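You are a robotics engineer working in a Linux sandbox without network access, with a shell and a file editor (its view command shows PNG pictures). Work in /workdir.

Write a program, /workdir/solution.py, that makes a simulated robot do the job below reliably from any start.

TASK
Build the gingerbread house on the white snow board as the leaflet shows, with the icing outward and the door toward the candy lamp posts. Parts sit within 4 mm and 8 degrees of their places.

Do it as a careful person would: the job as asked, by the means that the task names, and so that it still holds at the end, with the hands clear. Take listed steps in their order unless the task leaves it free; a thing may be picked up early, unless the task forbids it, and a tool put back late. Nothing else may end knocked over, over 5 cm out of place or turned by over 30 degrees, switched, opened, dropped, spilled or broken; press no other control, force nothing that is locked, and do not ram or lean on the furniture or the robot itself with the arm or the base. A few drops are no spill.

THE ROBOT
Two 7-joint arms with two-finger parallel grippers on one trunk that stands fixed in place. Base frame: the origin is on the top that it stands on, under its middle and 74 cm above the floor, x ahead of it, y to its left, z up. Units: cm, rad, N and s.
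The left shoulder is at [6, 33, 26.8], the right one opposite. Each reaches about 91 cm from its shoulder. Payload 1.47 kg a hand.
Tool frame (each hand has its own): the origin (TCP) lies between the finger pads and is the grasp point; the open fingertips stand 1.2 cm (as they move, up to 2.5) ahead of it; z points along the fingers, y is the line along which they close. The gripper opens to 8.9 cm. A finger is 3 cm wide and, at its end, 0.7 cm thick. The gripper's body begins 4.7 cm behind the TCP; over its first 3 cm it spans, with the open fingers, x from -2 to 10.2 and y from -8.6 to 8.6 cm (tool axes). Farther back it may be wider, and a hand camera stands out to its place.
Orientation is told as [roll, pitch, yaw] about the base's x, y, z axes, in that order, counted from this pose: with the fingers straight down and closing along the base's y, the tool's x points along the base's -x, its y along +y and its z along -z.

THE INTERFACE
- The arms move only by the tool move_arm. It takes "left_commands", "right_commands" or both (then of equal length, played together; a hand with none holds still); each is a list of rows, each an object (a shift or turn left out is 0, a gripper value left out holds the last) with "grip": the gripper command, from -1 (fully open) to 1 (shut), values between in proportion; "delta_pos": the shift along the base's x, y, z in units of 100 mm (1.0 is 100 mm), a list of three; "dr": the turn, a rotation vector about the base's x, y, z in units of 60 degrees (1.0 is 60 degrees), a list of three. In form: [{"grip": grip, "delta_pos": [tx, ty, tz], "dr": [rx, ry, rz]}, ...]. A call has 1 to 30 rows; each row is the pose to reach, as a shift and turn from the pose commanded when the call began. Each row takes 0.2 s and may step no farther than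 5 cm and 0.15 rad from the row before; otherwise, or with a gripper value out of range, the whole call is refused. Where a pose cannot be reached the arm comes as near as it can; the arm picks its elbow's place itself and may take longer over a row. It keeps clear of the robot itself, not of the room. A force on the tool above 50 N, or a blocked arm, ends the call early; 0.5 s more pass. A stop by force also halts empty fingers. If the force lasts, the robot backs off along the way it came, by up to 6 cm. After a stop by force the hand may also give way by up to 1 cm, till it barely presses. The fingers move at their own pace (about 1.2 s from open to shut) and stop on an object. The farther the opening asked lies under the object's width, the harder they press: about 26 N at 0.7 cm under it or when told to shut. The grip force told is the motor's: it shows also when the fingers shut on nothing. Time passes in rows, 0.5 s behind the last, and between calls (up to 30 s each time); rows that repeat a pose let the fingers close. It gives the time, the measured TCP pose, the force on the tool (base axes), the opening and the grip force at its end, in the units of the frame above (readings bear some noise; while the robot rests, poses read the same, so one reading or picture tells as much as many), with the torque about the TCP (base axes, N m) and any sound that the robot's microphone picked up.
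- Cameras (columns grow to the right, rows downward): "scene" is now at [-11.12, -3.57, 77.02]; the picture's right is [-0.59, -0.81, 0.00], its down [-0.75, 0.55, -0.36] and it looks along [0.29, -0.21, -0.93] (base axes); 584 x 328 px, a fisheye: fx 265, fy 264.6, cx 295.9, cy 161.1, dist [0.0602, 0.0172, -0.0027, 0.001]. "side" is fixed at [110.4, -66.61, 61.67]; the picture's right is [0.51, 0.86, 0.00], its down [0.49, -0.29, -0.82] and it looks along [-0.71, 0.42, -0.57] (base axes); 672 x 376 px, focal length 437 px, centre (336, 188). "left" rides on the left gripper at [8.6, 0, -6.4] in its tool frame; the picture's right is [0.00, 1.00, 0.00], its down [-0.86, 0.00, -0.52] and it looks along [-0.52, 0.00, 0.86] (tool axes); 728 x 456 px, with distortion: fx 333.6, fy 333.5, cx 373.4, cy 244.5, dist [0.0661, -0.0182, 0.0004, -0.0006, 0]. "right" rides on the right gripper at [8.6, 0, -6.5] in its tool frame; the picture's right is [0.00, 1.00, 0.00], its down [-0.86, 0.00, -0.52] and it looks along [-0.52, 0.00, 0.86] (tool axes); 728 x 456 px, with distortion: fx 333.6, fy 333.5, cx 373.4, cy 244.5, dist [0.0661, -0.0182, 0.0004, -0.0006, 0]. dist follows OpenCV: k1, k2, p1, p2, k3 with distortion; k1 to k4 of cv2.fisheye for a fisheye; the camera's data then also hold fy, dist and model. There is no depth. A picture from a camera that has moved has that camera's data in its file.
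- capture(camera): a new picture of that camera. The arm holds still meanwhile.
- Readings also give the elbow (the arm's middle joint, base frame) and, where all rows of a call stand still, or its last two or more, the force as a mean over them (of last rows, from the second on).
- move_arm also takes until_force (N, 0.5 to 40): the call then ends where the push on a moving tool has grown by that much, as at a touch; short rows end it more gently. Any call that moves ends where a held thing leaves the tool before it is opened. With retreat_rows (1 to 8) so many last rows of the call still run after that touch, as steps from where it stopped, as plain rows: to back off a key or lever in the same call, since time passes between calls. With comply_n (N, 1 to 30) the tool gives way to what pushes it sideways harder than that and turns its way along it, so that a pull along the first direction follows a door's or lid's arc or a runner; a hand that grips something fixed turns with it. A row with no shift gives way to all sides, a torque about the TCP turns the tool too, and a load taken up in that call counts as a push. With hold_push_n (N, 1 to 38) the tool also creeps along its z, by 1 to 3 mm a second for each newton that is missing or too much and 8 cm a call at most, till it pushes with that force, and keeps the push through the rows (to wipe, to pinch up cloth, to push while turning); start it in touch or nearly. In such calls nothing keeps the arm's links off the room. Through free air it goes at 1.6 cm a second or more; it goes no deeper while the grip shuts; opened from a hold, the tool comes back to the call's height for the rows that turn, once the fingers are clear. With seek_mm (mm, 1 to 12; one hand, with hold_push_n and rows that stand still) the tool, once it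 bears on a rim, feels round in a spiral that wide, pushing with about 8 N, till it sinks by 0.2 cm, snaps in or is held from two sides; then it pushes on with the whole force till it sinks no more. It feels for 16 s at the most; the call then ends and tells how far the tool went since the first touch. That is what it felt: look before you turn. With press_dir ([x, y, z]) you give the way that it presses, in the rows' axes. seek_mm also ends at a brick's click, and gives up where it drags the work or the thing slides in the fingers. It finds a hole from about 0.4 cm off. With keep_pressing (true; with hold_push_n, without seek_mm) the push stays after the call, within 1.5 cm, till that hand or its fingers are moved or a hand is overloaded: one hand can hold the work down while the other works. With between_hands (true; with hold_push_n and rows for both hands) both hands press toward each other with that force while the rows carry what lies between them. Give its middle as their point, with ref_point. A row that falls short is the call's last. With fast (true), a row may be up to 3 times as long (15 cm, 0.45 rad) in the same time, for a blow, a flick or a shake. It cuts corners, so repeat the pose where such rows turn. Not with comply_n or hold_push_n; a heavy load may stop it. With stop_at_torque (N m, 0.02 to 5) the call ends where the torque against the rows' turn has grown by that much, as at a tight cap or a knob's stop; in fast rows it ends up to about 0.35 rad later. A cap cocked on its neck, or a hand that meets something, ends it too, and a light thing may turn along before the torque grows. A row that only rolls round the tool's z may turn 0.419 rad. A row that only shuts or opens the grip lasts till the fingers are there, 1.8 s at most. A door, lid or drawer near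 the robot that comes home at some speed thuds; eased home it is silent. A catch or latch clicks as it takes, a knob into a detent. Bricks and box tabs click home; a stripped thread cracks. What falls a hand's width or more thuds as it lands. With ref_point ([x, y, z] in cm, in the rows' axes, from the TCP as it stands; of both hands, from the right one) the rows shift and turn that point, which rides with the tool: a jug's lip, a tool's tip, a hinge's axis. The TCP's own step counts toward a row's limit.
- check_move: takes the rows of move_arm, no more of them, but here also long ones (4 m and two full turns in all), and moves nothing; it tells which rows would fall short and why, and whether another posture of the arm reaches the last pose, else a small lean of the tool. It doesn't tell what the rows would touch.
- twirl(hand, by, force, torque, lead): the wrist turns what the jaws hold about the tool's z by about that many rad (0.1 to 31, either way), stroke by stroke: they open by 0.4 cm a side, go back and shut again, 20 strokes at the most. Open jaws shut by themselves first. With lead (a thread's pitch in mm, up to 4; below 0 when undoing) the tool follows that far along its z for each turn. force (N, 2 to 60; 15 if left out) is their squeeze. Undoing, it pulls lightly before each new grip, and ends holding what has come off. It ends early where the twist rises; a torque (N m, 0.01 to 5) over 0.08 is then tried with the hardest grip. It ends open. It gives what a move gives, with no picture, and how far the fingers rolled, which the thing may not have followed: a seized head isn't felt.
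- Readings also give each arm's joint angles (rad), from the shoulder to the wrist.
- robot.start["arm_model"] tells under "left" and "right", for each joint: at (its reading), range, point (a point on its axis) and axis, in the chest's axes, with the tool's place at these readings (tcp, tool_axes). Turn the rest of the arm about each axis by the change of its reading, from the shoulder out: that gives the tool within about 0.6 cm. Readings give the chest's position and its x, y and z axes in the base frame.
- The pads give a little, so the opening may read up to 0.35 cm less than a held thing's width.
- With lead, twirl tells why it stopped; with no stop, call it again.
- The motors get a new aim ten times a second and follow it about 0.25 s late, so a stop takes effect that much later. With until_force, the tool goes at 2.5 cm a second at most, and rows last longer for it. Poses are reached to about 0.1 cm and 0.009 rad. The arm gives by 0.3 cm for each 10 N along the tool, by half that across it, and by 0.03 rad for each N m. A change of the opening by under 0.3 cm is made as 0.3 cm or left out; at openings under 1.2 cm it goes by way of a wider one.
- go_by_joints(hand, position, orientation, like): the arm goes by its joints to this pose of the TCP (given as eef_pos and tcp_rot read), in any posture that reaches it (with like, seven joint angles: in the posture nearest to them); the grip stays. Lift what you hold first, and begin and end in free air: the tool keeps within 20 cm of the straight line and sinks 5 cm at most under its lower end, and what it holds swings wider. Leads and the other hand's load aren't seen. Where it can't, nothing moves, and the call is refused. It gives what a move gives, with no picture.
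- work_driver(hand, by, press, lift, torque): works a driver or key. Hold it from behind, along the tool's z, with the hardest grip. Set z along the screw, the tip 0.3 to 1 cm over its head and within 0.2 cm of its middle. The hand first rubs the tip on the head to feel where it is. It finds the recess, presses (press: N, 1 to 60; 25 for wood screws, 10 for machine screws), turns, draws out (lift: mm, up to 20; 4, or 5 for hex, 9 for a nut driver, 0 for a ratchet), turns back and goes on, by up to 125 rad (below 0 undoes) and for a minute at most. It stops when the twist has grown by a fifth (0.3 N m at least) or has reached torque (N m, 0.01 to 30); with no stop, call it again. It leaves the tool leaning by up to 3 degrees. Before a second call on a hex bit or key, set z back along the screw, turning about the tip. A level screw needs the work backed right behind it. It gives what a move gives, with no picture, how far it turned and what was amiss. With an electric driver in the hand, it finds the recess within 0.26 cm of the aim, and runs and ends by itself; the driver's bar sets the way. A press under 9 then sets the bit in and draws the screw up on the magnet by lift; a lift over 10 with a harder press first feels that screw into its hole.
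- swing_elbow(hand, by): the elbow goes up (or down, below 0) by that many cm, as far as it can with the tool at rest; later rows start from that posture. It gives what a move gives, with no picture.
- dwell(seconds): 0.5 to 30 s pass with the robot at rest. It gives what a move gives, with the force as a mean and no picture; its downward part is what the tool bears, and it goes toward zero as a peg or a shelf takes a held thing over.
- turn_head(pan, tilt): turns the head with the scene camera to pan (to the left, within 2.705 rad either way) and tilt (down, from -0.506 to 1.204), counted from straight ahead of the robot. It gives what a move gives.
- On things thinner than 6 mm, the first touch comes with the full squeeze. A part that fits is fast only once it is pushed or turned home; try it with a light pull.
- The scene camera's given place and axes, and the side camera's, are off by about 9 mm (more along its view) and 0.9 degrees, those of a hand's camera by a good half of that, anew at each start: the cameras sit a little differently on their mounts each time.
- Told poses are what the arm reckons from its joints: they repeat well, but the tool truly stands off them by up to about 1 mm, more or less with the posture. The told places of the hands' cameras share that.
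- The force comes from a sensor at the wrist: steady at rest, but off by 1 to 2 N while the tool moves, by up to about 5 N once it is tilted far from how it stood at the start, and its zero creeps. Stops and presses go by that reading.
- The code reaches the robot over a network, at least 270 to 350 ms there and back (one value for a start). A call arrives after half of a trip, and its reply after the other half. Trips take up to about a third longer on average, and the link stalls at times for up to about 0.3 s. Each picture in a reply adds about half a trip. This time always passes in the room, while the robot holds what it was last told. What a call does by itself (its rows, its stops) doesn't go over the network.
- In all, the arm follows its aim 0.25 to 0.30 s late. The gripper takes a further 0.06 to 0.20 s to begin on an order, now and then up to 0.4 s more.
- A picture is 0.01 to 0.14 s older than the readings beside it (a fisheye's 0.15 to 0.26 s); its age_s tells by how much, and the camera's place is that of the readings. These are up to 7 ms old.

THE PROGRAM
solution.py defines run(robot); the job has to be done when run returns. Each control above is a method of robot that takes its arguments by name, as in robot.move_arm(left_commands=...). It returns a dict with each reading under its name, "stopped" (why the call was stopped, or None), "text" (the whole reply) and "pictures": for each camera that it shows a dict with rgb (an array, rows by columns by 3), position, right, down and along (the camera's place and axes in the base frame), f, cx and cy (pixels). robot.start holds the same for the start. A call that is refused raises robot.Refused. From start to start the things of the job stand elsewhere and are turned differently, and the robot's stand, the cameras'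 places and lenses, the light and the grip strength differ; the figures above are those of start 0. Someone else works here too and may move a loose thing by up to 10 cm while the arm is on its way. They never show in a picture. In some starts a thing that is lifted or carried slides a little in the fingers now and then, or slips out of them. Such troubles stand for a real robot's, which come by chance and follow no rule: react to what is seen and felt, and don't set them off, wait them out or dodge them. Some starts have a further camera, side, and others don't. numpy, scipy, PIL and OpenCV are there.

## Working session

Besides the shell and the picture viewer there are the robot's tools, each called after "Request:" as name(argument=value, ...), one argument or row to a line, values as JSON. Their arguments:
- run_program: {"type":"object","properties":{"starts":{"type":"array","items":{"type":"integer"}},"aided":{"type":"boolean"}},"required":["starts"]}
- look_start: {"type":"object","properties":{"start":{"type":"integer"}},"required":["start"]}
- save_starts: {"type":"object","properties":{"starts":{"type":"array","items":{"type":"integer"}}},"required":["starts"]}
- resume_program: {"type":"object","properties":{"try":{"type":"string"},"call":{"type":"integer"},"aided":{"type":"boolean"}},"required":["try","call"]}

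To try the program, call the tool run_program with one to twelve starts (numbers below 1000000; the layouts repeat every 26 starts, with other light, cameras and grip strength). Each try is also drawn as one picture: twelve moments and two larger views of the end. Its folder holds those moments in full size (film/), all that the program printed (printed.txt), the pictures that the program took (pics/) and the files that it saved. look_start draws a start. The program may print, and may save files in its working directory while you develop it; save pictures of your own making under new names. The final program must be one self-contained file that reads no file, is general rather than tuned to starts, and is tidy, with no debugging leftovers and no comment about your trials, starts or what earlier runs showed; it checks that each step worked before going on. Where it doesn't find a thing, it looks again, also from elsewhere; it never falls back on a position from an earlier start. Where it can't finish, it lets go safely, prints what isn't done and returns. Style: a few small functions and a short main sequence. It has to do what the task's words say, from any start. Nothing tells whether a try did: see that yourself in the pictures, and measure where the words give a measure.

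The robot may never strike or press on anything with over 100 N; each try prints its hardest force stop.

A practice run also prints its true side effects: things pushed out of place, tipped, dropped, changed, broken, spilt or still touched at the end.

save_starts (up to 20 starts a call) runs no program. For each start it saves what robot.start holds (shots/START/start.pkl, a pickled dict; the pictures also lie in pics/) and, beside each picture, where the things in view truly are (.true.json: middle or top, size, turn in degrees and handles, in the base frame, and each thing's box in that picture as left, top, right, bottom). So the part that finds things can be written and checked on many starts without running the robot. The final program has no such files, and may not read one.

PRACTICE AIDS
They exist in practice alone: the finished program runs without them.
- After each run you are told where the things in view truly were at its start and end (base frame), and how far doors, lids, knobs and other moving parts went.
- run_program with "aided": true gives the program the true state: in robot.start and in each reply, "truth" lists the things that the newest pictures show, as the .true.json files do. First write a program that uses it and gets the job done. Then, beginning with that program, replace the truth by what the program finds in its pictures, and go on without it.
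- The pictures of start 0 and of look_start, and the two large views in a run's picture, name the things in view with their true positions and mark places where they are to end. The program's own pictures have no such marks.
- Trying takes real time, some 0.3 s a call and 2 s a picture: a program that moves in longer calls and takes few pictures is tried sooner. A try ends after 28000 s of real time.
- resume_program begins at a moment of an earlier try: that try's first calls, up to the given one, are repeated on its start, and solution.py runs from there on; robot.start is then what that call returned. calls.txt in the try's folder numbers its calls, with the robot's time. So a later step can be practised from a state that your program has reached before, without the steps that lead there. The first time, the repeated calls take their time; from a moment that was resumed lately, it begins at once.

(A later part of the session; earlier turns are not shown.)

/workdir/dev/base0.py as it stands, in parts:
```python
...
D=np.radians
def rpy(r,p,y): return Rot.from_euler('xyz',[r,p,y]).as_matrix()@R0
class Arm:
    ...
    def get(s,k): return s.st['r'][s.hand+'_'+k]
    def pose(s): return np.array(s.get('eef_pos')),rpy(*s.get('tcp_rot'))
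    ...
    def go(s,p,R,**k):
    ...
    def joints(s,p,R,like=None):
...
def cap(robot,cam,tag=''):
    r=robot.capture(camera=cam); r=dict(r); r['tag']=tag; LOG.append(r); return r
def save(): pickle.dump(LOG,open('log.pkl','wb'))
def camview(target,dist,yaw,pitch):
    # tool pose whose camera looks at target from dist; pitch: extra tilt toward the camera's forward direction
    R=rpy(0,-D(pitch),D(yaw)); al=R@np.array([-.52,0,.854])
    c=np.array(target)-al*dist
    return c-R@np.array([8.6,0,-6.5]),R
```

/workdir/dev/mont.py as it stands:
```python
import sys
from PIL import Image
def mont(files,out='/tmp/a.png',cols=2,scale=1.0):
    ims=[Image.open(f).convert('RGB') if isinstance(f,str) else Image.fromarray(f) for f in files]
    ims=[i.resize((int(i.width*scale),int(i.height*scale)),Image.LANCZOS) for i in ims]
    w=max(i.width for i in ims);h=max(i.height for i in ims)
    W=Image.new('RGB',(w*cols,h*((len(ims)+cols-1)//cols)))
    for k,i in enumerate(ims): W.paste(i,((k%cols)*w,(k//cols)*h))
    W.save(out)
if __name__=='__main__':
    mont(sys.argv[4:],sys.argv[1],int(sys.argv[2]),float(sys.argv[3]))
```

View /tmp/a.png

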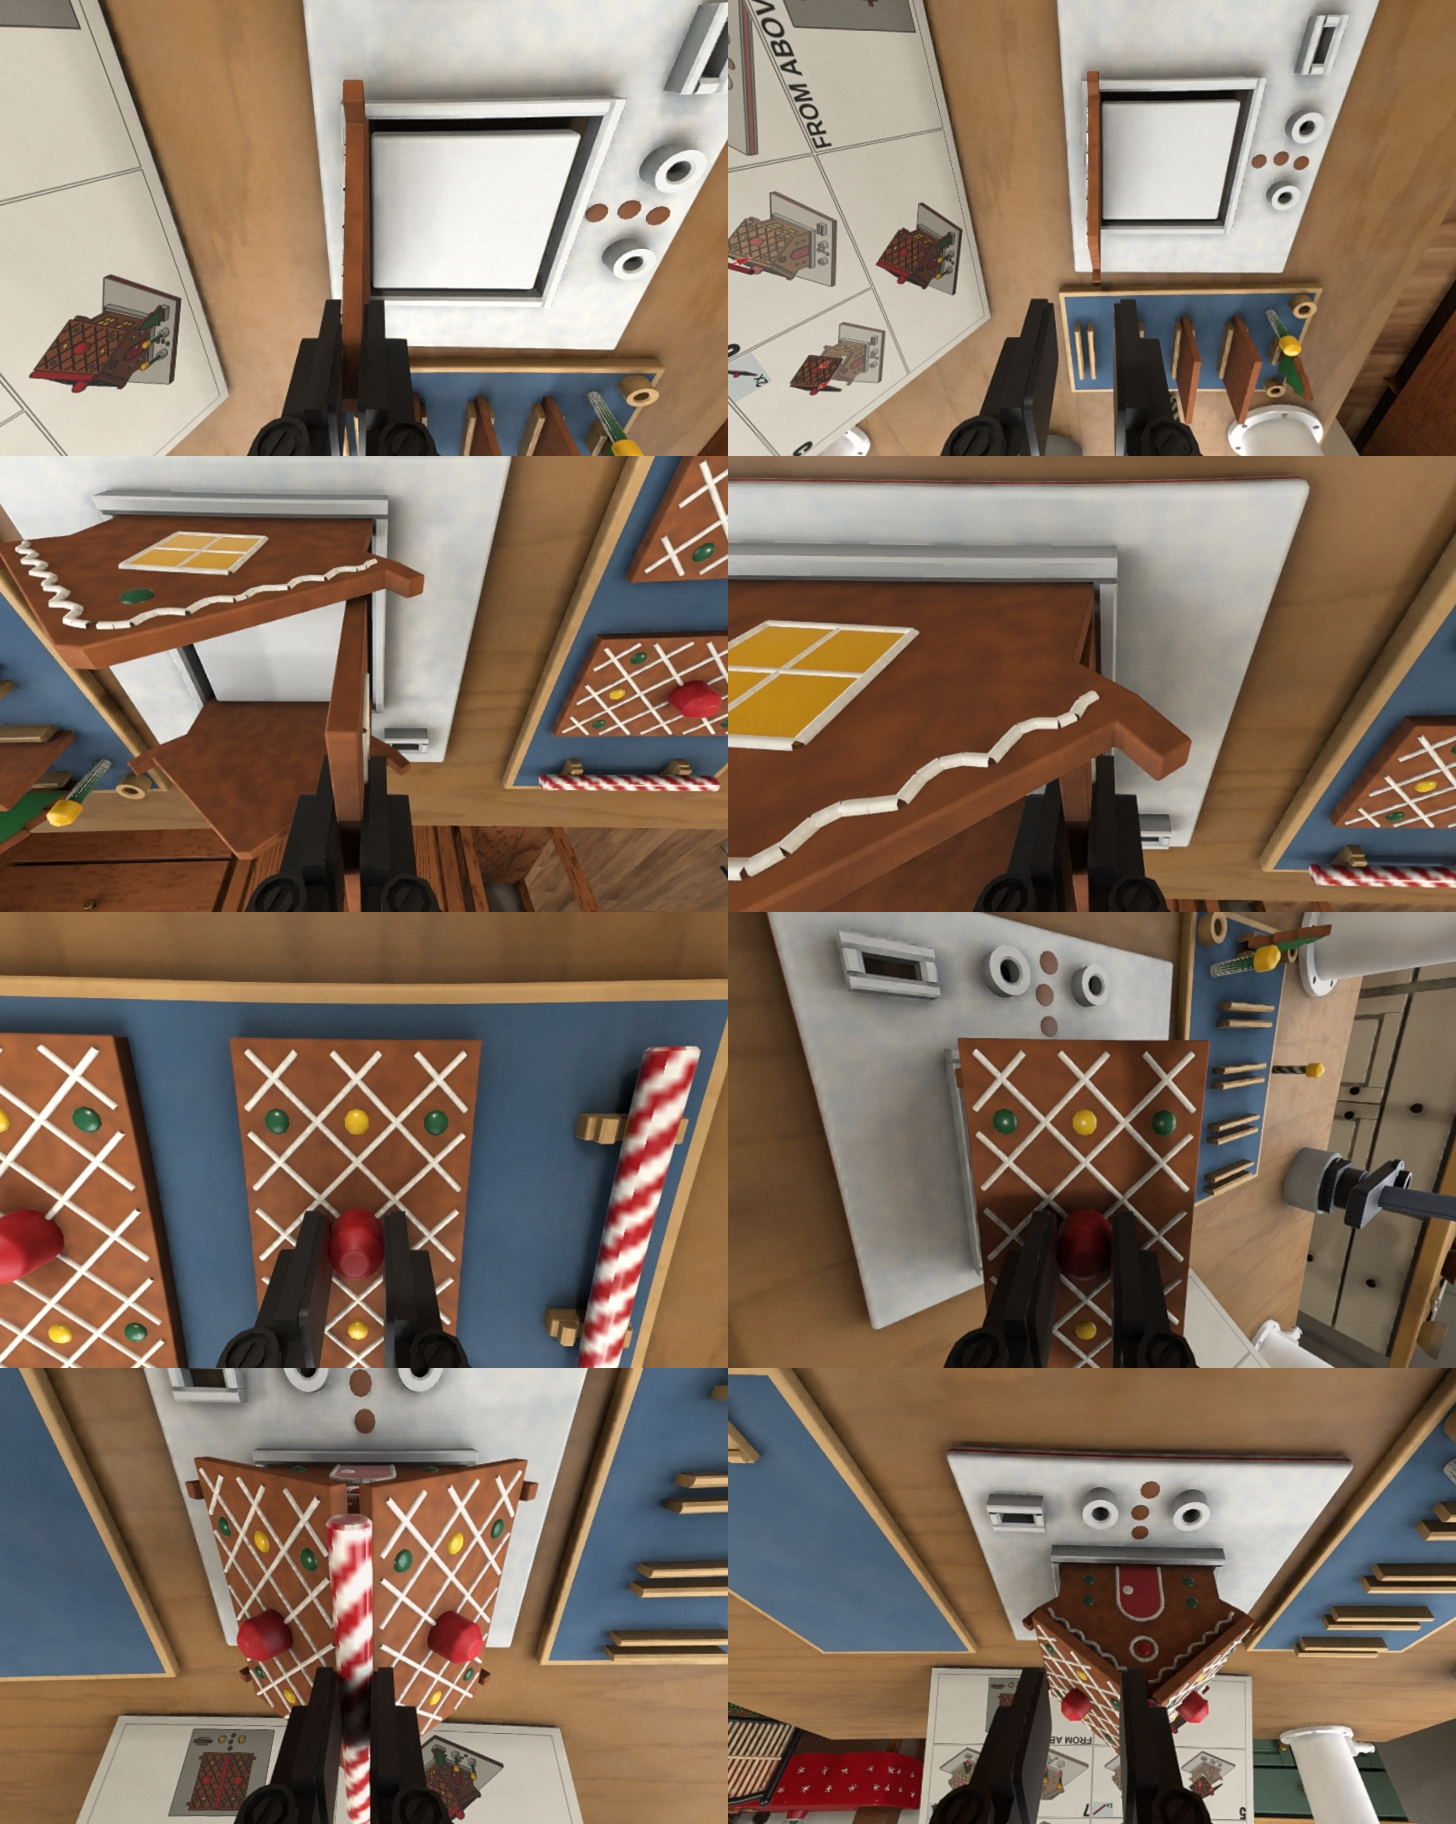

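```bash
cd /workdir; cat > dev/exp4.py <<'E'
def Rz(d): return Rot.from_euler('z',d,degrees=True).as_matrix()
def g(w): return float(np.clip(1-2*w/8.9,-1,1))
def run(robot):
    st={'r':robot.start}
    L=Arm(robot,'left',st); A=Arm(robot,'right',st)
    p,R=L.pose(); L.go([p[0],p[1],40],R); L.go([30,30,42],R)
    p,R=A.pose(); A.go([p[0],p[1],35],R)
    A.joints([45,-25,32],rpy(0,0,D(90)),[.2,0,0,1.8,0,1.2,1.77])
    for rows in ([{'delta_pos':[0,0,-1]}],[{'delta_pos':[0,0,-1]},{'delta_pos':[5,0,-1]},{'delta_pos':[0,0,0]}],[{'delta_pos':[0,0,0],'dr':[0,0,-2]}],[{'delta_pos':[-3.3,0,-2.5]}],[{'dr':[0,0,2]},{'dr':[0,0,4]}]):
        r=robot.check_move(right_commands=rows); print(rows,{k:v for k,v in r.items()})
    def shot(tag):
        r=cap(robot,'right',tag); r['tcp']=A.pose(); r['w']=A.get('grip_width'); return r
    for tg,yaw,pt,d in (((68,-16,0),90,-25,38),((38,-18,0),110,-20,36),((20,-20,0),180,-5,38),((26,-20,0),245,0,38),((50,-19,0),250,-15,30),((68,-18,0),275,-20,38)):
        A.go(*camview(tg,d,yaw,pt)); r=shot('survey')
    tr=robot.capture(camera='side')['truth']
    A.go([45,-22,25],rpy(0,0,D(200)))
    for t in sorted([t for t in tr if 'lamp' in t['name']],key=lambda t:-t['centre'][0]):
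        c=np.array(t['centre']); az=np.degrees(np.arctan2(c[1]+33,c[0]-6))
        A.go(*camview(c,24,az+180,0)); shot('lamp')
        A.go(*camview(c,22,az+140,0)); shot('lamp')
        if c[0]<23:
            for tilt in (20,35,50,65):
                for dyaw in (0,-30,-60,30):
                    for flip in (0,180):
                        R=Rz(az+180+dyaw)@rpy(0,-D(tilt),0)@Rz(flip); p=c+[0,0,1.5]-R[:,2]*1.8
                        p0,Q=A.pose(); rv=Rot.from_matrix(R@Q.T).as_rotvec()
                        rows=[{'delta_pos':list((q-p0)/10),'dr':list(rv/D(60))} for q in (p+[0,0,12],p)]
                        print(c,tilt,dyaw,flip,robot.check_move(right_commands=rows)['text'][:260])
    A.go([45,-30,32],rpy(0,0,D(270)))
    if robot.start['right_eef_pos'][0]==40.1:
        L.go([45,-5,42],rpy(0,0,0)); L.go([45,-8,28],rpy(0,0,0))
        A.go([45,-36,30],rpy(0,-D(59),D(270)))
        for yaw in (0,90):
            L.go([45,-8,28],rpy(0,0,D(yaw)))
            for w in (8.9,2.5,.7):
                st['r']=robot.move_arm(left_commands=[{'grip':g(w)}]); r=shot('hand'); r['left']=L.pose(); r['lw']=L.get('grip_width')
_run=run
def run(robot):
    import sys
    o=sys.stdout; sys.stdout=open('out.txt','w')
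    try: _run(robot)
    except Exception as e:
        import traceback; traceback.print_exc(file=sys.stdout)
    sys.stdout.close(); sys.stdout=o
    save()
E
cat dev/base0.py dev/exp4.py > solution.py
```

```text
(no output)
```

Request:
run_program(
  starts=[0,115],
  aided=true,
)

```text
start 0: the program ran to its end; ended at 89 s after 81 calls; force stops 0; side effects: none; picture: runs/008_start0/film.png
truly, at the start (base frame, cm): white snow board middle [50.2, -19.8, 1.2], turned -14.0 degrees; gingerbread window gable middle [23.5, -6.8, 6.5], turned 0.0 degrees; gingerbread door gable middle [23.5, -12.4, 6.5], turned 0.0 degrees; gingerbread side wall middle [23.5, -18.0, 4.2], turned 0.0 degrees; gingerbread side wall middle [23.5, -23.6, 4.2], turned 0.0 degrees; gingerbread roof middle [75.9, -10.2, 2.3], turned 86.0 degrees; gingerbread roof middle [75.2, -21.7, 2.3], turned 86.0 degrees; peppermint ridge stick middle [74.6, -30.7, 2.3], turned 86.0 degrees; candy lamp post middle [22.4, -33.2, 2.8], turned -145.0 degrees; candy lamp post middle [34.7, -24.9, 1.1], turned 130.0 degrees; iced fir cookie middle [23.5, -29.2, 4.4], turned 0.0 degrees; gingerbread leaflet middle [50.8, 10.9, 13.3], turned 5.0 degrees; gingerbread rack middle [23.5, -18.0, 1.2], turned 0.0 degrees
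truly, at the end (base frame, cm): white snow board middle [50.2, -19.8, 1.2], turned -14.0 degrees; gingerbread window gable middle [23.5, -6.8, 6.5], turned 0.0 degrees; gingerbread door gable middle [23.5, -12.4, 6.5], turned 0.0 degrees; gingerbread side wall middle [23.5, -18.0, 4.2], turned 0.0 degrees; gingerbread side wall middle [23.5, -23.6, 4.2], turned 0.0 degrees; gingerbread roof middle [75.9, -10.2, 2.3], turned 86.0 degrees; gingerbread roof middle [75.2, -21.7, 2.3], turned 86.0 degrees; peppermint ridge stick middle [74.6, -30.7, 2.3], turned 86.0 degrees; candy lamp post middle [22.4, -33.2, 2.8], turned -145.0 degrees; candy lamp post middle [34.7, -24.9, 1.1], turned 130.0 degrees; iced fir cookie middle [23.5, -29.2, 4.4], turned 0.0 degrees; gingerbread leaflet middle [50.8, 10.9, 13.3], turned 5.0 degrees; gingerbread rack middle [23.5, -18.0, 1.2], turned 0.0 degrees; roof board middle [75.3, -19.5, 1.1], turned -4.0 degrees

start 115: the program ran to its end; ended at 59 s after 64 calls; force stops 0; side effects: none; picture: runs/008_start115/film.png
truly, at the start (base frame, cm): white snow board middle [52.0, -18.9, 1.2], turned 1.0 degrees; gingerbread window gable middle [23.5, -6.8, 6.5], turned 0.0 degrees; gingerbread door gable middle [23.5, -12.4, 6.5], turned 0.0 degrees; gingerbread side wall middle [23.5, -18.0, 4.2], turned 0.0 degrees; gingerbread side wall middle [23.5, -23.6, 4.2], turned 0.0 degrees; gingerbread roof middle [75.8, -8.4, 2.3], turned 95.0 degrees; gingerbread roof middle [76.8, -19.9, 2.3], turned 95.0 degrees; peppermint ridge stick middle [77.5, -28.9, 2.3], turned 95.0 degrees; candy lamp post middle [8.4, -23.0, 2.8], turned -124.0 degrees; candy lamp post middle [30.1, -29.8, 3.8], turned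 0.0 degrees; iced fir cookie middle [23.5, -29.2, 4.4], turned 0.0 degrees; gingerbread leaflet middle [46.2, 10.4, 13.3], turned -3.0 degrees
truly, at the end (base frame, cm): white snow board middle [52.0, -18.9, 1.2], turned 1.0 degrees; gingerbread window gable middle [23.5, -6.8, 6.5], turned 0.0 degrees; gingerbread door gable middle [23.5, -12.4, 6.5], turned 0.0 degrees; gingerbread side wall middle [23.5, -18.0, 4.2], turned 0.0 degrees; gingerbread side wall middle [23.5, -23.6, 4.2], turned 0.0 degrees; gingerbread roof middle [75.8, -8.4, 2.3], turned 95.0 degrees; gingerbread roof middle [76.8, -19.9, 2.3], turned 95.0 degrees; peppermint ridge stick middle [77.5, -28.9, 2.3], turned 95.0 degrees; candy lamp post middle [8.4, -23.0, 2.8], turned -124.0 degrees; candy lamp post middle [30.1, -29.8, 3.8], turned 0.0 degrees; iced fir cookie middle [23.5, -29.2, 4.4], turned 0.0 degrees; gingerbread rack middle [23.5, -18.0, 1.2], turned 0.0 degrees; gingerbread leaflet middle [46.2, 10.4, 13.3], turned -3.0 degrees
```

```bash
cd /workdir; cut -c1-900 runs/008_start115/out.txt | head -60; python3 - <<'E'
import pickle,sys
sys.path.insert(0,'dev')
from mont import mont
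L=pickle.load(open('runs/008_start0/log.pkl','rb'))
mont([r['pictures']['right']['rgb'] for r in L[:10]],'/tmp/a.png',2)
mont([r['pictures']['right']['rgb'] for r in L[10:]],'/tmp/b.png',2)
E
```

```text
left go [46.28 -0.26 40.  ] err [ 0.01  0.03 -0.08] [0. 0. 0.] None [0.55, 0.204, 0.169, 1.299, -0.033, 1.641, -2.429] [0.2, -0.1, -0.2] 1.2
left go [30 30 42] err [-0.04  0.    0.1 ] [-0.003 -0.002 -0.   ] None [0.421, -0.74, -0.157, 2.087, -0.105, 1.782, -2.859] [0.0, 0.2, 0.0] 4.5
right go [ 35.36 -53.48  35.  ] err [0.01 0.02 0.03] [0. 0. 0.] None [-0.958, -0.424, 0.272, 2.086, 0.112, 1.466, 2.421] [0.0, 0.0, 0.2] 5.6
right joints [ 45 -25  32] err [0.01 0.03 0.04] [-0.     0.002  0.003] None [0.176, -0.274, 0.023, 2.058, 0.007, 1.358, 1.765] 8.1
[{'delta_pos': [0, 0, -1]}] {'stopped': None, 'text': 'every row is in reach', 'every row is in reach': '', 'truth': [{'name': 'white snow board', 'centre': [52.0, -18.9, 1.2], 'size': [23.0, 21.0, 2.4], 'yaw': 1.0, 'tilt': 0, 'foot_top_z': [0.0, 2.4]}, {'name': 'gingerbread window gable', 'centre': [23.5, -6.8, 6.5], 'size': [15.5, 0.7, 11.0], 'yaw': 0.0, 'tilt': 0, 'foot_top_z': [1.0, 12.0]}, {'name': 'gingerbread door gable', 'centre': [23.5, -12.4, 6.5], 'size': [15.5, 0.7, 11.0], 'yaw': 0.0, 'tilt': 0, 'foot_top_z': [1.0, 12.0]}, {'name': 'gingerbread side wall', 'centre': [23.5, -18.0, 4.2], 'size': [10.0, 0.7, 6.3], 'yaw': 0.0, 'tilt': 0, 'foot_top_z': [1.0, 7.3]}, {'name': 'gingerbread side wall', 'centre': [23.5, -23.6, 4.2], 'size': [10.0, 0.7, 6.3], 'yaw': 0.0, 'tilt': 0, 'foot_top_z': [1.0, 7.3]}, {'name': 'gingerbread roof', 'centre': [75.8, -8.4, 2.3], 'size': [8.3, 13.6, 2
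[{'delta_pos': [0, 0, -1]}, {'delta_pos': [5, 0, -1]}, {'delta_pos': [0, 0, 0]}] {'stopped': None, 'text': 'right hand would fall short: row 2, 3 (row 2: the arm is stretched; short by 20.1 cm and 0.0 rad; another posture of the arm reaches the last pose)', 'right hand would fall short': 'row 2, 3 (row 2: the arm is stretched; short by 20.1 cm and 0.0 rad; another posture of the arm reaches the last pose)', 'truth': [{'name': 'white snow board', 'centre': [52.0, -18.9, 1.2], 'size': [23.0, 21.0, 2.4], 'yaw': 1.0, 'tilt': 0, 'foot_top_z': [0.0, 2.4]}, {'name': 'gingerbread window gable', 'centre': [23.5, -6.8, 6.5], 'size': [15.5, 0.7, 11.0], 'yaw': 0.0, 'tilt': 0, 'foot_top_z': [1.0, 12.0]}, {'name': 'gingerbread door gable', 'centre': [23.5, -12.4, 6.5], 'size': [15.5, 0.7, 11.0], 'yaw': 0.0, 'tilt': 0, 'foot_top_z': [1.0, 12.0]}, {'name': 'gingerbread side wall', 'centre': [23.5, -18.0
[{'delta_pos': [0, 0, 0], 'dr': [0, 0, -2]}] {'stopped': None, 'text': 'every row is in reach', 'every row is in reach': '', 'truth': [{'name': 'white snow board', 'centre': [52.0, -18.9, 1.2], 'size': [23.0, 21.0, 2.4], 'yaw': 1.0, 'tilt': 0, 'foot_top_z': [0.0, 2.4]}, {'name': 'gingerbread window gable', 'centre': [23.5, -6.8, 6.5], 'size': [15.5, 0.7, 11.0], 'yaw': 0.0, 'tilt': 0, 'foot_top_z': [1.0, 12.0]}, {'name': 'gingerbread door gable', 'centre': [23.5, -12.4, 6.5], 'size': [15.5, 0.7, 11.0], 'yaw': 0.0, 'tilt': 0, 'foot_top_z': [1.0, 12.0]}, {'name': 'gingerbread side wall', 'centre': [23.5, -18.0, 4.2], 'size': [10.0, 0.7, 6.3], 'yaw': 0.0, 'tilt': 0, 'foot_top_z': [1.0, 7.3]}, {'name': 'gingerbread side wall', 'centre': [23.5, -23.6, 4.2], 'size': [10.0, 0.7, 6.3], 'yaw': 0.0, 'tilt': 0, 'foot_top_z': [1.0, 7.3]}, {'name': 'gingerbread roof', 'centre': [75.8, -8.4, 2.3], 'siz
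[{'delta_pos': [-3.3, 0, -2.5]}] {'stopped': None, 'text': 'right hand would fall short: row 1 (row 1: joint 2, 4, 7 at its end (1 is at the shoulder); short by 5.9 cm and 0.017 rad; no clear posture reaches the last pose from here)', 'right hand would fall short': 'row 1 (row 1: joint 2, 4, 7 at its end (1 is at the shoulder); short by 5.9 cm and 0.017 rad; no clear posture reaches the last pose from here)', 'truth': [{'name': 'white snow board', 'centre': [52.0, -18.9, 1.2], 'size': [23.0, 21.0, 2.4], 'yaw': 1.0, 'tilt': 0, 'foot_top_z': [0.0, 2.4]}, {'name': 'gingerbread window gable', 'centre': [23.5, -6.8, 6.5], 'size': [15.5, 0.7, 11.0], 'yaw': 0.0, 'tilt': 0, 'foot_top_z': [1.0, 12.0]}, {'name': 'gingerbread door gable', 'centre': [23.5, -12.4, 6.5], 'size': [15.5, 0.7, 11.0], 'yaw': 0.0, 'tilt': 0, 'foot_top_z': [1.0, 12.0]}, {'name': 'gingerbread side wall', 'centre': [23.5, -18
[{'dr': [0, 0, 2]}, {'dr': [0, 0, 4]}] {'stopped': None, 'text': 'every row is in reach', 'every row is in reach': '', 'truth': [{'name': 'white snow board', 'centre': [52.0, -18.9, 1.2], 'size': [23.0, 21.0, 2.4], 'yaw': 1.0, 'tilt': 0, 'foot_top_z': [0.0, 2.4]}, {'name': 'gingerbread window gable', 'centre': [23.5, -6.8, 6.5], 'size': [15.5, 0.7, 11.0], 'yaw': 0.0, 'tilt': 0, 'foot_top_z': [1.0, 12.0]}, {'name': 'gingerbread door gable', 'centre': [23.5, -12.4, 6.5], 'size': [15.5, 0.7, 11.0], 'yaw': 0.0, 'tilt': 0, 'foot_top_z': [1.0, 12.0]}, {'name': 'gingerbread side wall', 'centre': [23.5, -18.0, 4.2], 'size': [10.0, 0.7, 6.3], 'yaw': 0.0, 'tilt': 0, 'foot_top_z': [1.0, 7.3]}, {'name': 'gingerbread side wall', 'centre': [23.5, -23.6, 4.2], 'size': [10.0, 0.7, 6.3], 'yaw': 0.0, 'tilt': 0, 'foot_top_z': [1.0, 7.3]}, {'name': 'gingerbread roof', 'centre': [75.8, -8.4, 2.3], 'size': [8
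right go [ 68.   -15.15  28.24] err [-0.6  -0.21 -0.01] [ 0.01  -0.005 -0.005] None [0.435, 1.016, 0.033, 0.368, -0.436, 1.92, 1.913] [0.0, 0.3, 0.0] 12.5
right go [ 38.42 -19.14  26.24] err [ 0.04 -0.07 -0.  ] [0. 0. 0.] None [0.433, -0.368, 0.159, 2.321, -0.297, 1.279, 1.899] [0.2, 0.2, 0.2] 16.3
right go [ 28.86 -20.    26.83] err [-0.01  0.01  0.01] [ 0.001  0.001 -0.   ] None [0.775, -0.85, -0.162, 2.611, -0.18, 1.307, 0.703] [-0.2, 0.2, -0.3] 19.9
right go [30.72 -9.89 25.95] err [-0.02  0.01  0.02] [ 0.003 -0.001  0.004] None [1.185, -0.511, -0.365, 2.396, -0.185, 1.229, -0.213] [0.4, 0.1, -0.1] 23.3
right go [ 50.62 -17.3   20.28] err [ 0.08 -0.09  0.01] [-0.005  0.004 -0.002] None [1.241, -0.103, -0.963, 2.234, 0.171, 0.824, -1.056] [-0.3, -0.1, -0.5] 26.2
right go [ 67.86 -16.4   28.2 ] err [-0.05  0.1   0.03] [ 0.003  0.002 -0.001] None [0.569, 0.7, -0.768, 1.086, 0.81, 1.585, -1.758] [0.4, -1.4, -0.5] 29.0
right go [ 45 -22  25] err [-0.03  0.   -0.04] [-0.003 -0.006  0.002] None [1.281, -0.391, -0.888, 2.213, -0.33, 1.197, 0.202] [0.2, -0.3, 0.0] 33.3
right go [ 33.95 -29.29  17.8 ] err [-0.02 -0.01  0.05] [0.001 0.    0.001] None [0.911, -0.813, -0.717, 2.705, -0.543, 1.168, 0.471] [0.1, 0.0, -0.1] 35.4
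right go [ 32.5  -31.32  16.09] err [ 0.07 -0.01 -0.08] [ 0.003  0.001 -0.001] None [0.7, -0.794, -0.625, 2.791, -0.485, 1.093, 1.037] [0.0, 0.1, -0.1] 37.9
right go [  9.31 -19.23  16.8 ] err [-0.05 -0.02  0.07] [-0.004 -0.003  0.008] None [1.545, -1.431, -0.175, 3.061, -0.175, 1.515, 0.187] [0.2, 0.0, -0.1] 42.5
right go [ 10.68 -21.31  15.09] err [0.03 0.05 0.01] [ 0.002  0.001 -0.007] None [1.262, -1.567, -0.072, 3.142, -0.072, 1.566, 0.634] [0.0, 0.0, -0.1] 45.0
[  8.4 -23.    2.8] 20 0 0 every row is in reach
[  8.4 -23.    2.8] 20 0 180 right hand would fall short: row 1, 2 (row 1: the arm would meet the robot's body; short by 3.2 cm and 2.094 rad; no clear posture reaches the last pose from here; it does with the tool turned by [-0.262, 0.052, 0.0] rad about the base axes)
[  8.4 -23.    2.8] 20 -30 0 right hand would fall short: row 2 (row 2: the arm would meet the robot's body; short by 3.9 cm and 0.0 rad; no clear posture reaches the last pose from here; it does with the tool turned by [0.017, -0.262, 0.07] rad about the base axes)
[  8.4 -23.    2.8] 20 -30 180 right hand would fall short: row 1, 2 (row 1: the arm would meet the robot's body; short by 3.2 cm and 2.583 rad; no clear posture reaches the last pose from here; it does with the tool turned by [-0.506, 0.0, 0.122] rad about the base axes)
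[  8.4 -23.    2.8] 20 -60 0 right hand would fall short: row 1, 2 (row 1: the arm would meet the robot's body; short by 1.2 cm and 0.157 rad; no clear posture reaches the last pose from here)
[  8.4 -23.    2.8] 20 -60 180 right hand would fall short: row 1, 2 (row 1: the arm would meet the robot's body; short by 3.5 cm and 2.618 rad; no clear posture reaches the last pose from here)
[  8.4 -23.    2.8] 20 30 0 every row is in reach
[  8.4 -23.    2.8] 20 30 180 right hand would fall short: row 1, 2 (row 1: the arm would meet the robot's body; short by 3.3 cm and 1.606 rad; no clear posture reaches the last pose from here; it does with the tool turned by [-0.227, 0.122, -0.07] rad about the base axes)
[  8.4 -23.    2.8] 35 0 0 every row is in reach
[  8.4 -23.    2.8] 35 0 180 right hand would fall short: row 1, 2 (row 1: the arm would meet the robot's body; short by 2.9 cm and 2.094 rad; another posture of the arm reaches the last pose)
[  8.4 -23.    2.8] 35 -30 0 every row is in reach
[  8.4 -23.    2.8] 35 -30 180 right hand would fall short: row 1, 2 (row 1: the arm would meet the robot's body; short by 2.8 cm and 2.548 rad; another posture of the arm reaches the last pose)
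[  8.4 -23.    2.8] 35 -60 0 right hand would fall short: row 1, 2 (row 1: the arm would meet the robot's body; short by 0.8 cm and 0.175 rad; no clear posture reaches the last pose from here)
[  8.4 -23.    2.8] 35 -60 180 right hand would fall short: row 1, 2 (row 1: the arm would meet the robot's body; short by 3.1 cm and 2.635 rad; no clear posture reaches the last pose from here)
[  8.4 -23.    2.8] 35 30 0 every row is in reach
[  8.4 -23.    2.8] 35 30 180 right hand would fall short: row 1, 2 (row 1: the arm would meet the robot's body; short by 3.1 cm and 1.641 rad; another posture of the arm reaches the last pose)
[  8.4 -23.    2.8] 50 0 0 every row is in reach
[  8.4 -23.    2.8] 50 0 180 right hand would fall short: row 1, 2 (row 1: the arm would meet the robot's body; short by 2.6 cm and 2.129 rad; another posture of the arm reaches the last pose)
[  8.4 -23.    2.8] 50 -30 0 every row is in reach
[  8.4 -23.    2.8] 50 -30 180 right hand would fall short: row 1, 2 (row 1: the arm would meet the robot's body; short by 2.3 cm and 2.478 rad; another posture of the arm reaches the last pose)
[  8.4 -23.    2.8] 50 -60 0 right hand would fall short: row 1, 2 (row 1: the arm would meet the robot's body; short by 0.6 cm and 0.209 rad; no clear posture reaches the last pose from here)
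[  8.4 -23.    2.8] 50 -60 180 right hand would fall short: row 1, 2 (row 1: the arm would meet the robot's body; short by 2.7 cm and 2.67 rad; no clear posture reaches the last pose from here)
[  8.4 -23.    2.8] 50 30 0 every row is in reach
[  8.4 -23.    2.8] 50 30 180 right hand would fall short: row 1, 2 (row 1: the arm would meet the robot's body; short by 3.0 cm and 1.71 rad; another posture of the arm reaches the last pose)
[  8.4 -23.    2.8] 65 0 0 every row is in reach
[  8.4 -23.    2.8] 65 0 180 right hand would fall short: row 1, 2 (row 1: the arm would meet the robot's body; short by 2.2 cm and 2.042 rad; another posture of the arm reaches the last pose)
[  8.4 -23.    2.8] 65 -30 0 every row is in reach
[  8.4 -23.    2.8] 65 -30 180 right hand would fall short: row 2 (row 2: the arm would meet the robot's body; short by 12.0 cm and 0.035 rad; another posture of the arm reaches the last pose)
[  8.4 -23.    2.8] 65 -60 0 right hand would fall short: row 1, 2 (row 1: the arm would meet the robot's body; short by 0.2 cm and 0.105 rad; no clear posture reaches the last pose from here; it does with the tool turned by [-0.209, -0.07, 0.471] rad about the base axes)
[  8.4 -23.    2.8] 65 -60 180 right hand would fall short: row 1, 2 (row 1: the arm would meet the robot's body; short by 2.4 cm and 2.793 rad; no clear posture reaches the last pose from here; it does with the tool turned by [-0.209, -0.07, 0.471] rad about the base axes)
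[  8.4 -23.    2.8] 65 30 0 right hand would fall short: row 2 (row 2: the arm would meet the robot's body; short by 10.8 cm and 0.0 rad; no clear posture reaches the last pose from here; it does with the tool turned by [-0.035, 0.105, -0.244] rad about the base axes)
[  8.4 -23.    2.8] 65 30 180 right hand would fall short: row 1, 2 (row 1: the arm would meet the robot's body; short by 2.9 cm and 1.798 rad; no clear posture reaches the last pose from here; it does with the tool turned by [-0.035, 0.105, -0.244] rad about the base axes)
right go [ 45 -30  32] err [ 0.04 -0.05  0.01] [ 0.007  0.007 -0.002] None [1.641, -0.929, -1.009, 2.011, -0.742, 1.703, -0.81] [0.1, -0.3, -0.3] 59.2
```

View /tmp/a.png

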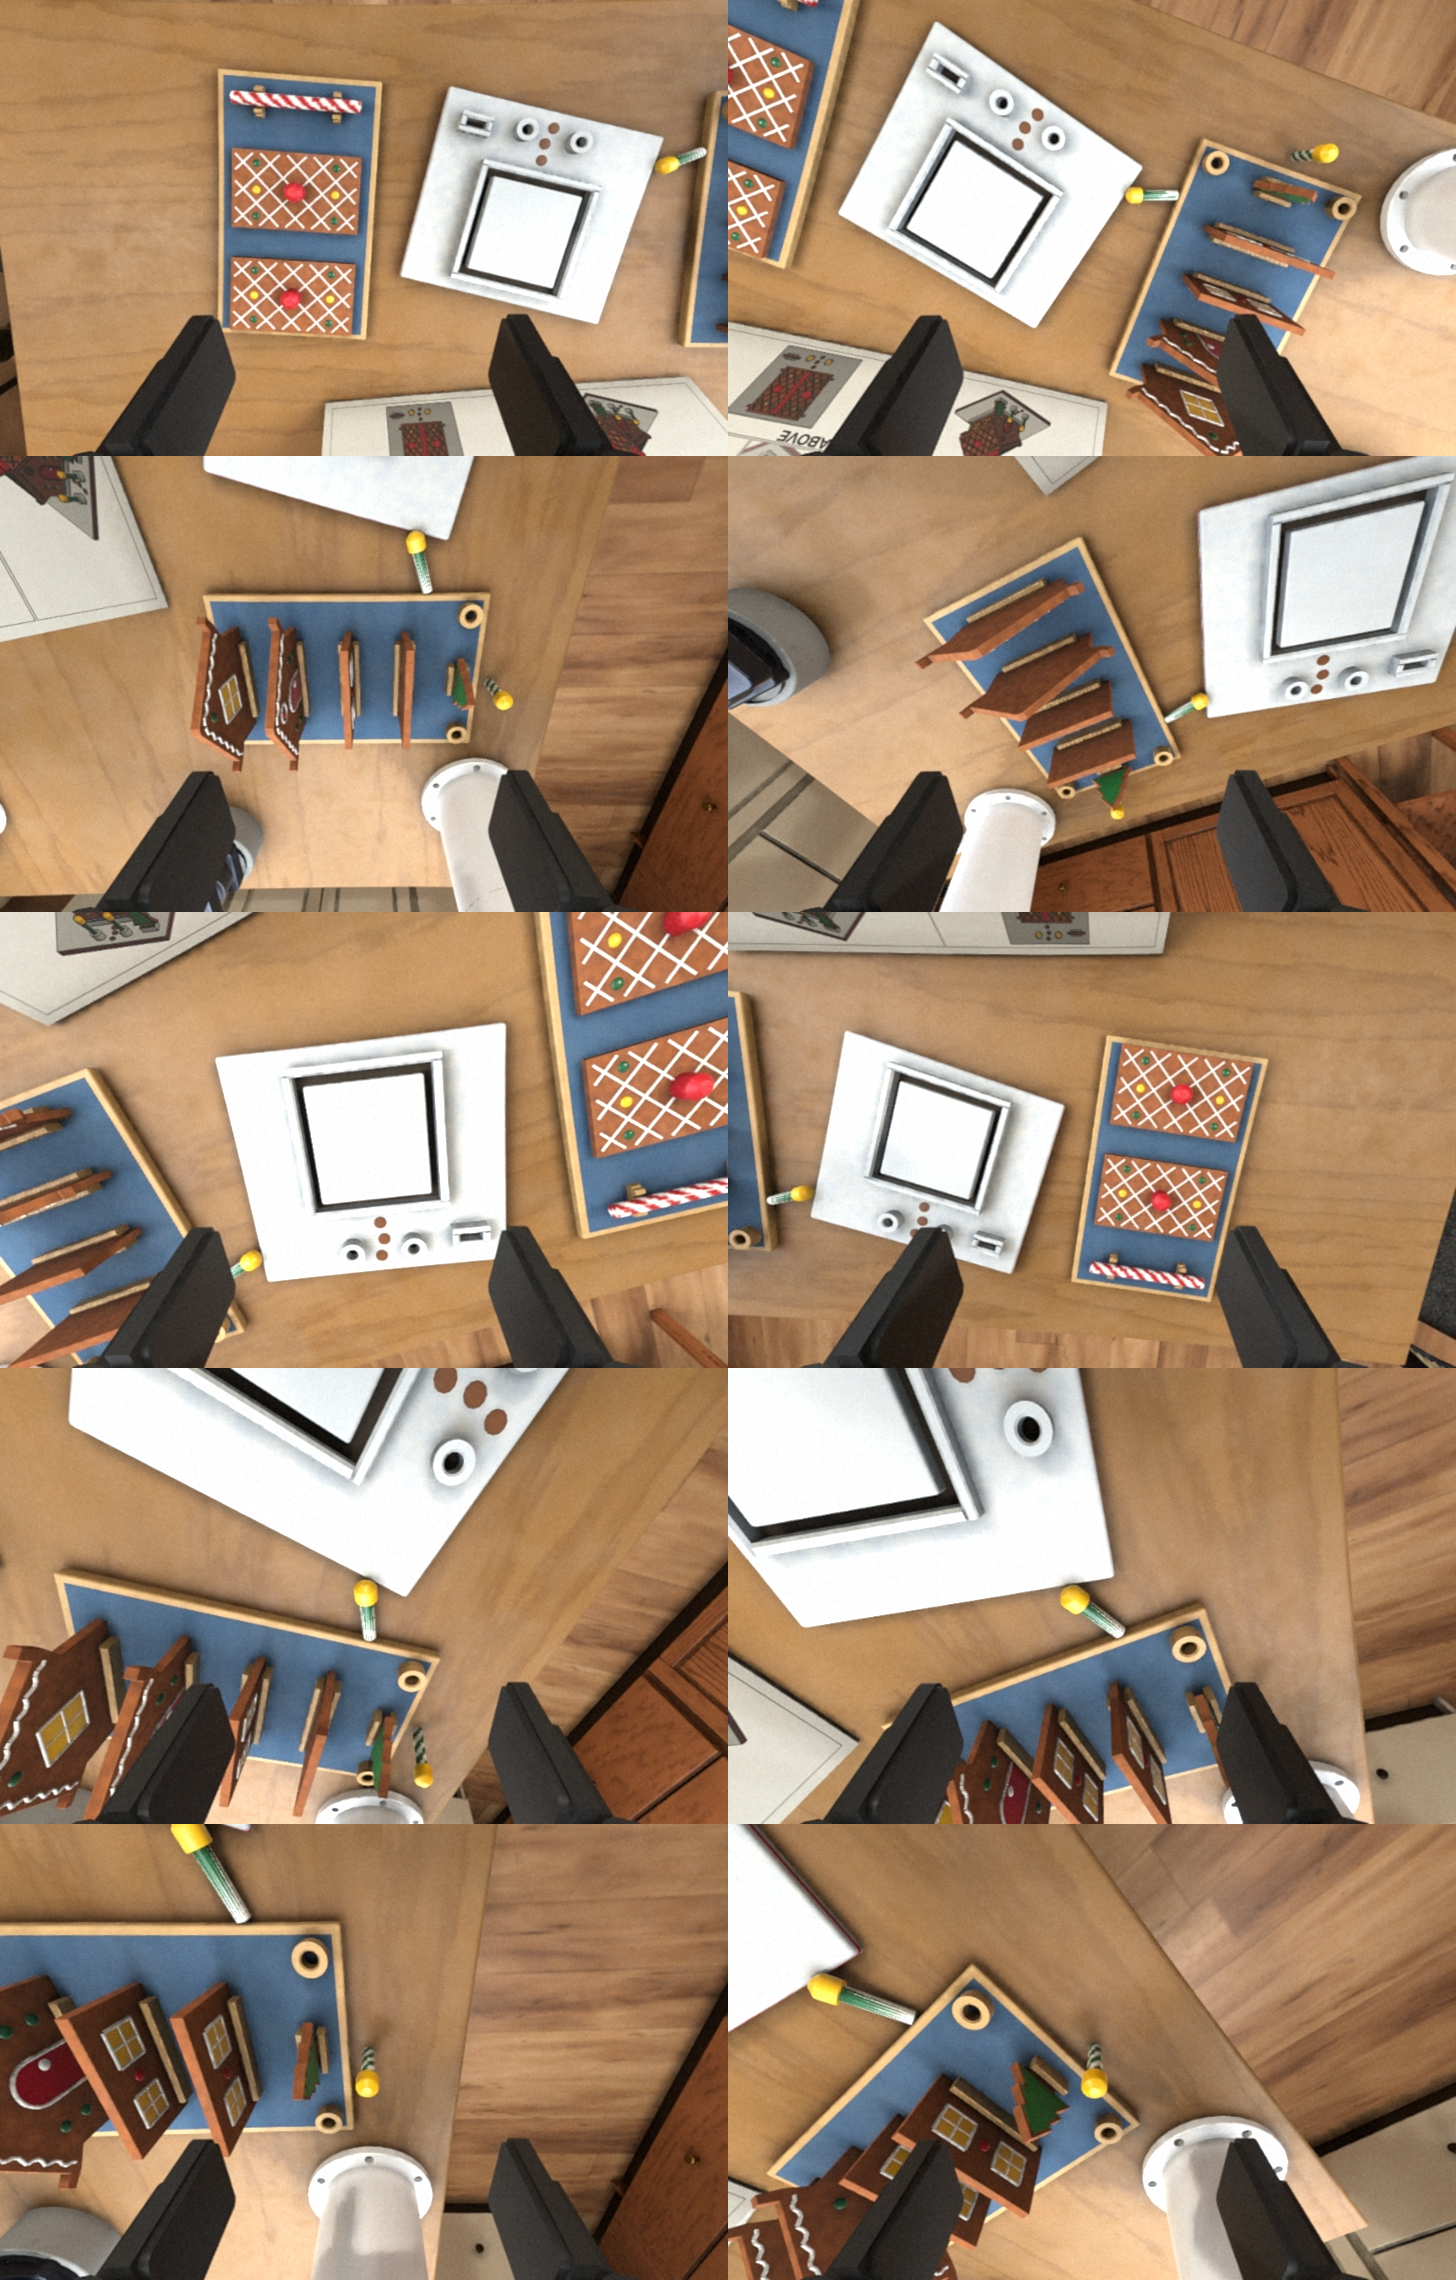

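View /tmp/b.png

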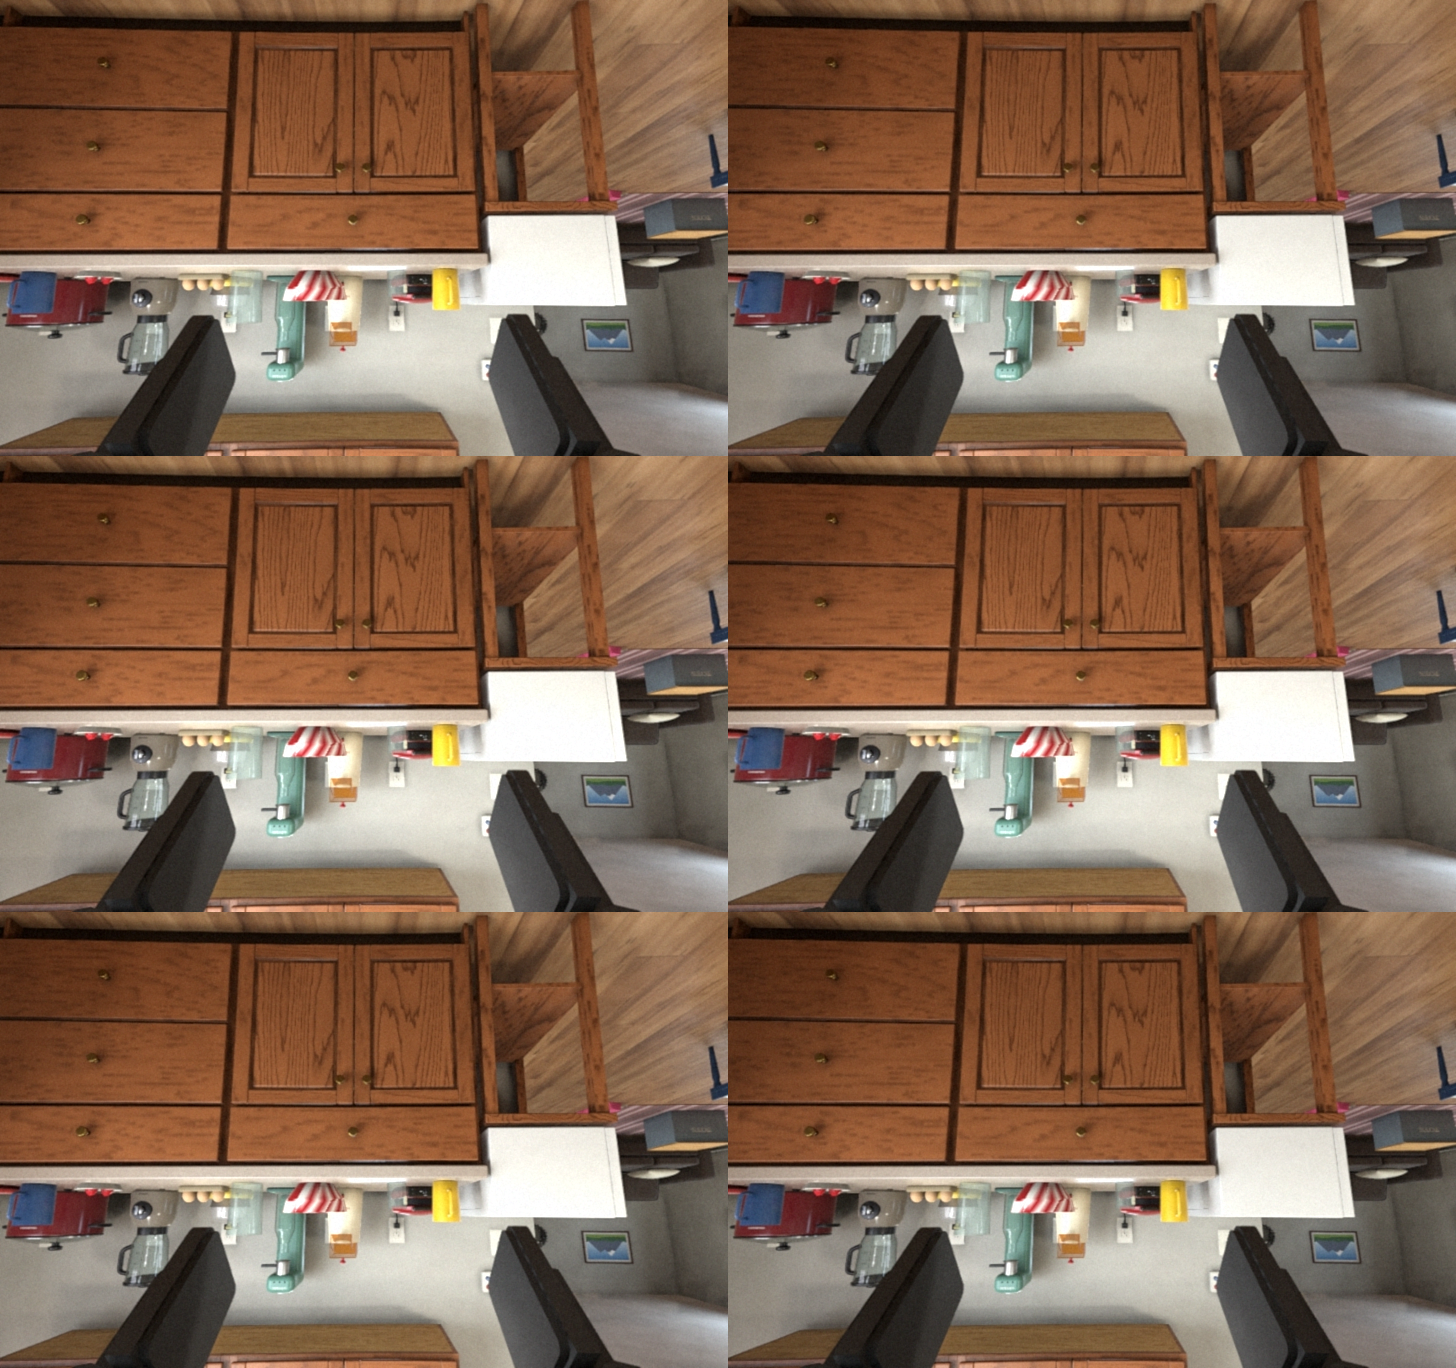

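```bash
cd /workdir; python3 - <<'E'
s=open('dev/exp4.py').read()
a=s.index("    for rows in ([{'delta_pos':[0,0,-1]}]"); b=s.index("    def shot")
s=s[:a]+s[b:]
a=s.index("        if c[0]<23:"); b=s.index("    A.go([45,-30,32]")
s=s[:a]+s[b:]
s=s.replace("(((68,-16,0),90,-25,38),((38,-18,0),110,-20,36),((20,-20,0),180,-5,38),((26,-20,0),245,0,38),((50,-19,0),250,-15,30),((68,-18,0),275,-20,38))","(((70,-13,0),70,-10,40),((50,-19,0),100,-10,30),((24,-18,0),130,0,36),((18,-21,0),200,-15,36),((50,-19,0),190,-15,28),((42,-21,0),260,-10,32),((70,-15,0),290,-15,38))")
s=s.replace("A.go([45,-30,32],rpy(0,0,D(270)))","A.go([45,-30,32],rpy(0,0,D(90)))").replace("A.go([45,-36,30],rpy(0,-D(59),D(270)))","A.go([45,-34,40],rpy(0,-D(59),D(90)))")
open('dev/exp4.py','w').write(s)
E
cat dev/base0.py dev/exp4.py > solution.py
```

```text
(no output)
```

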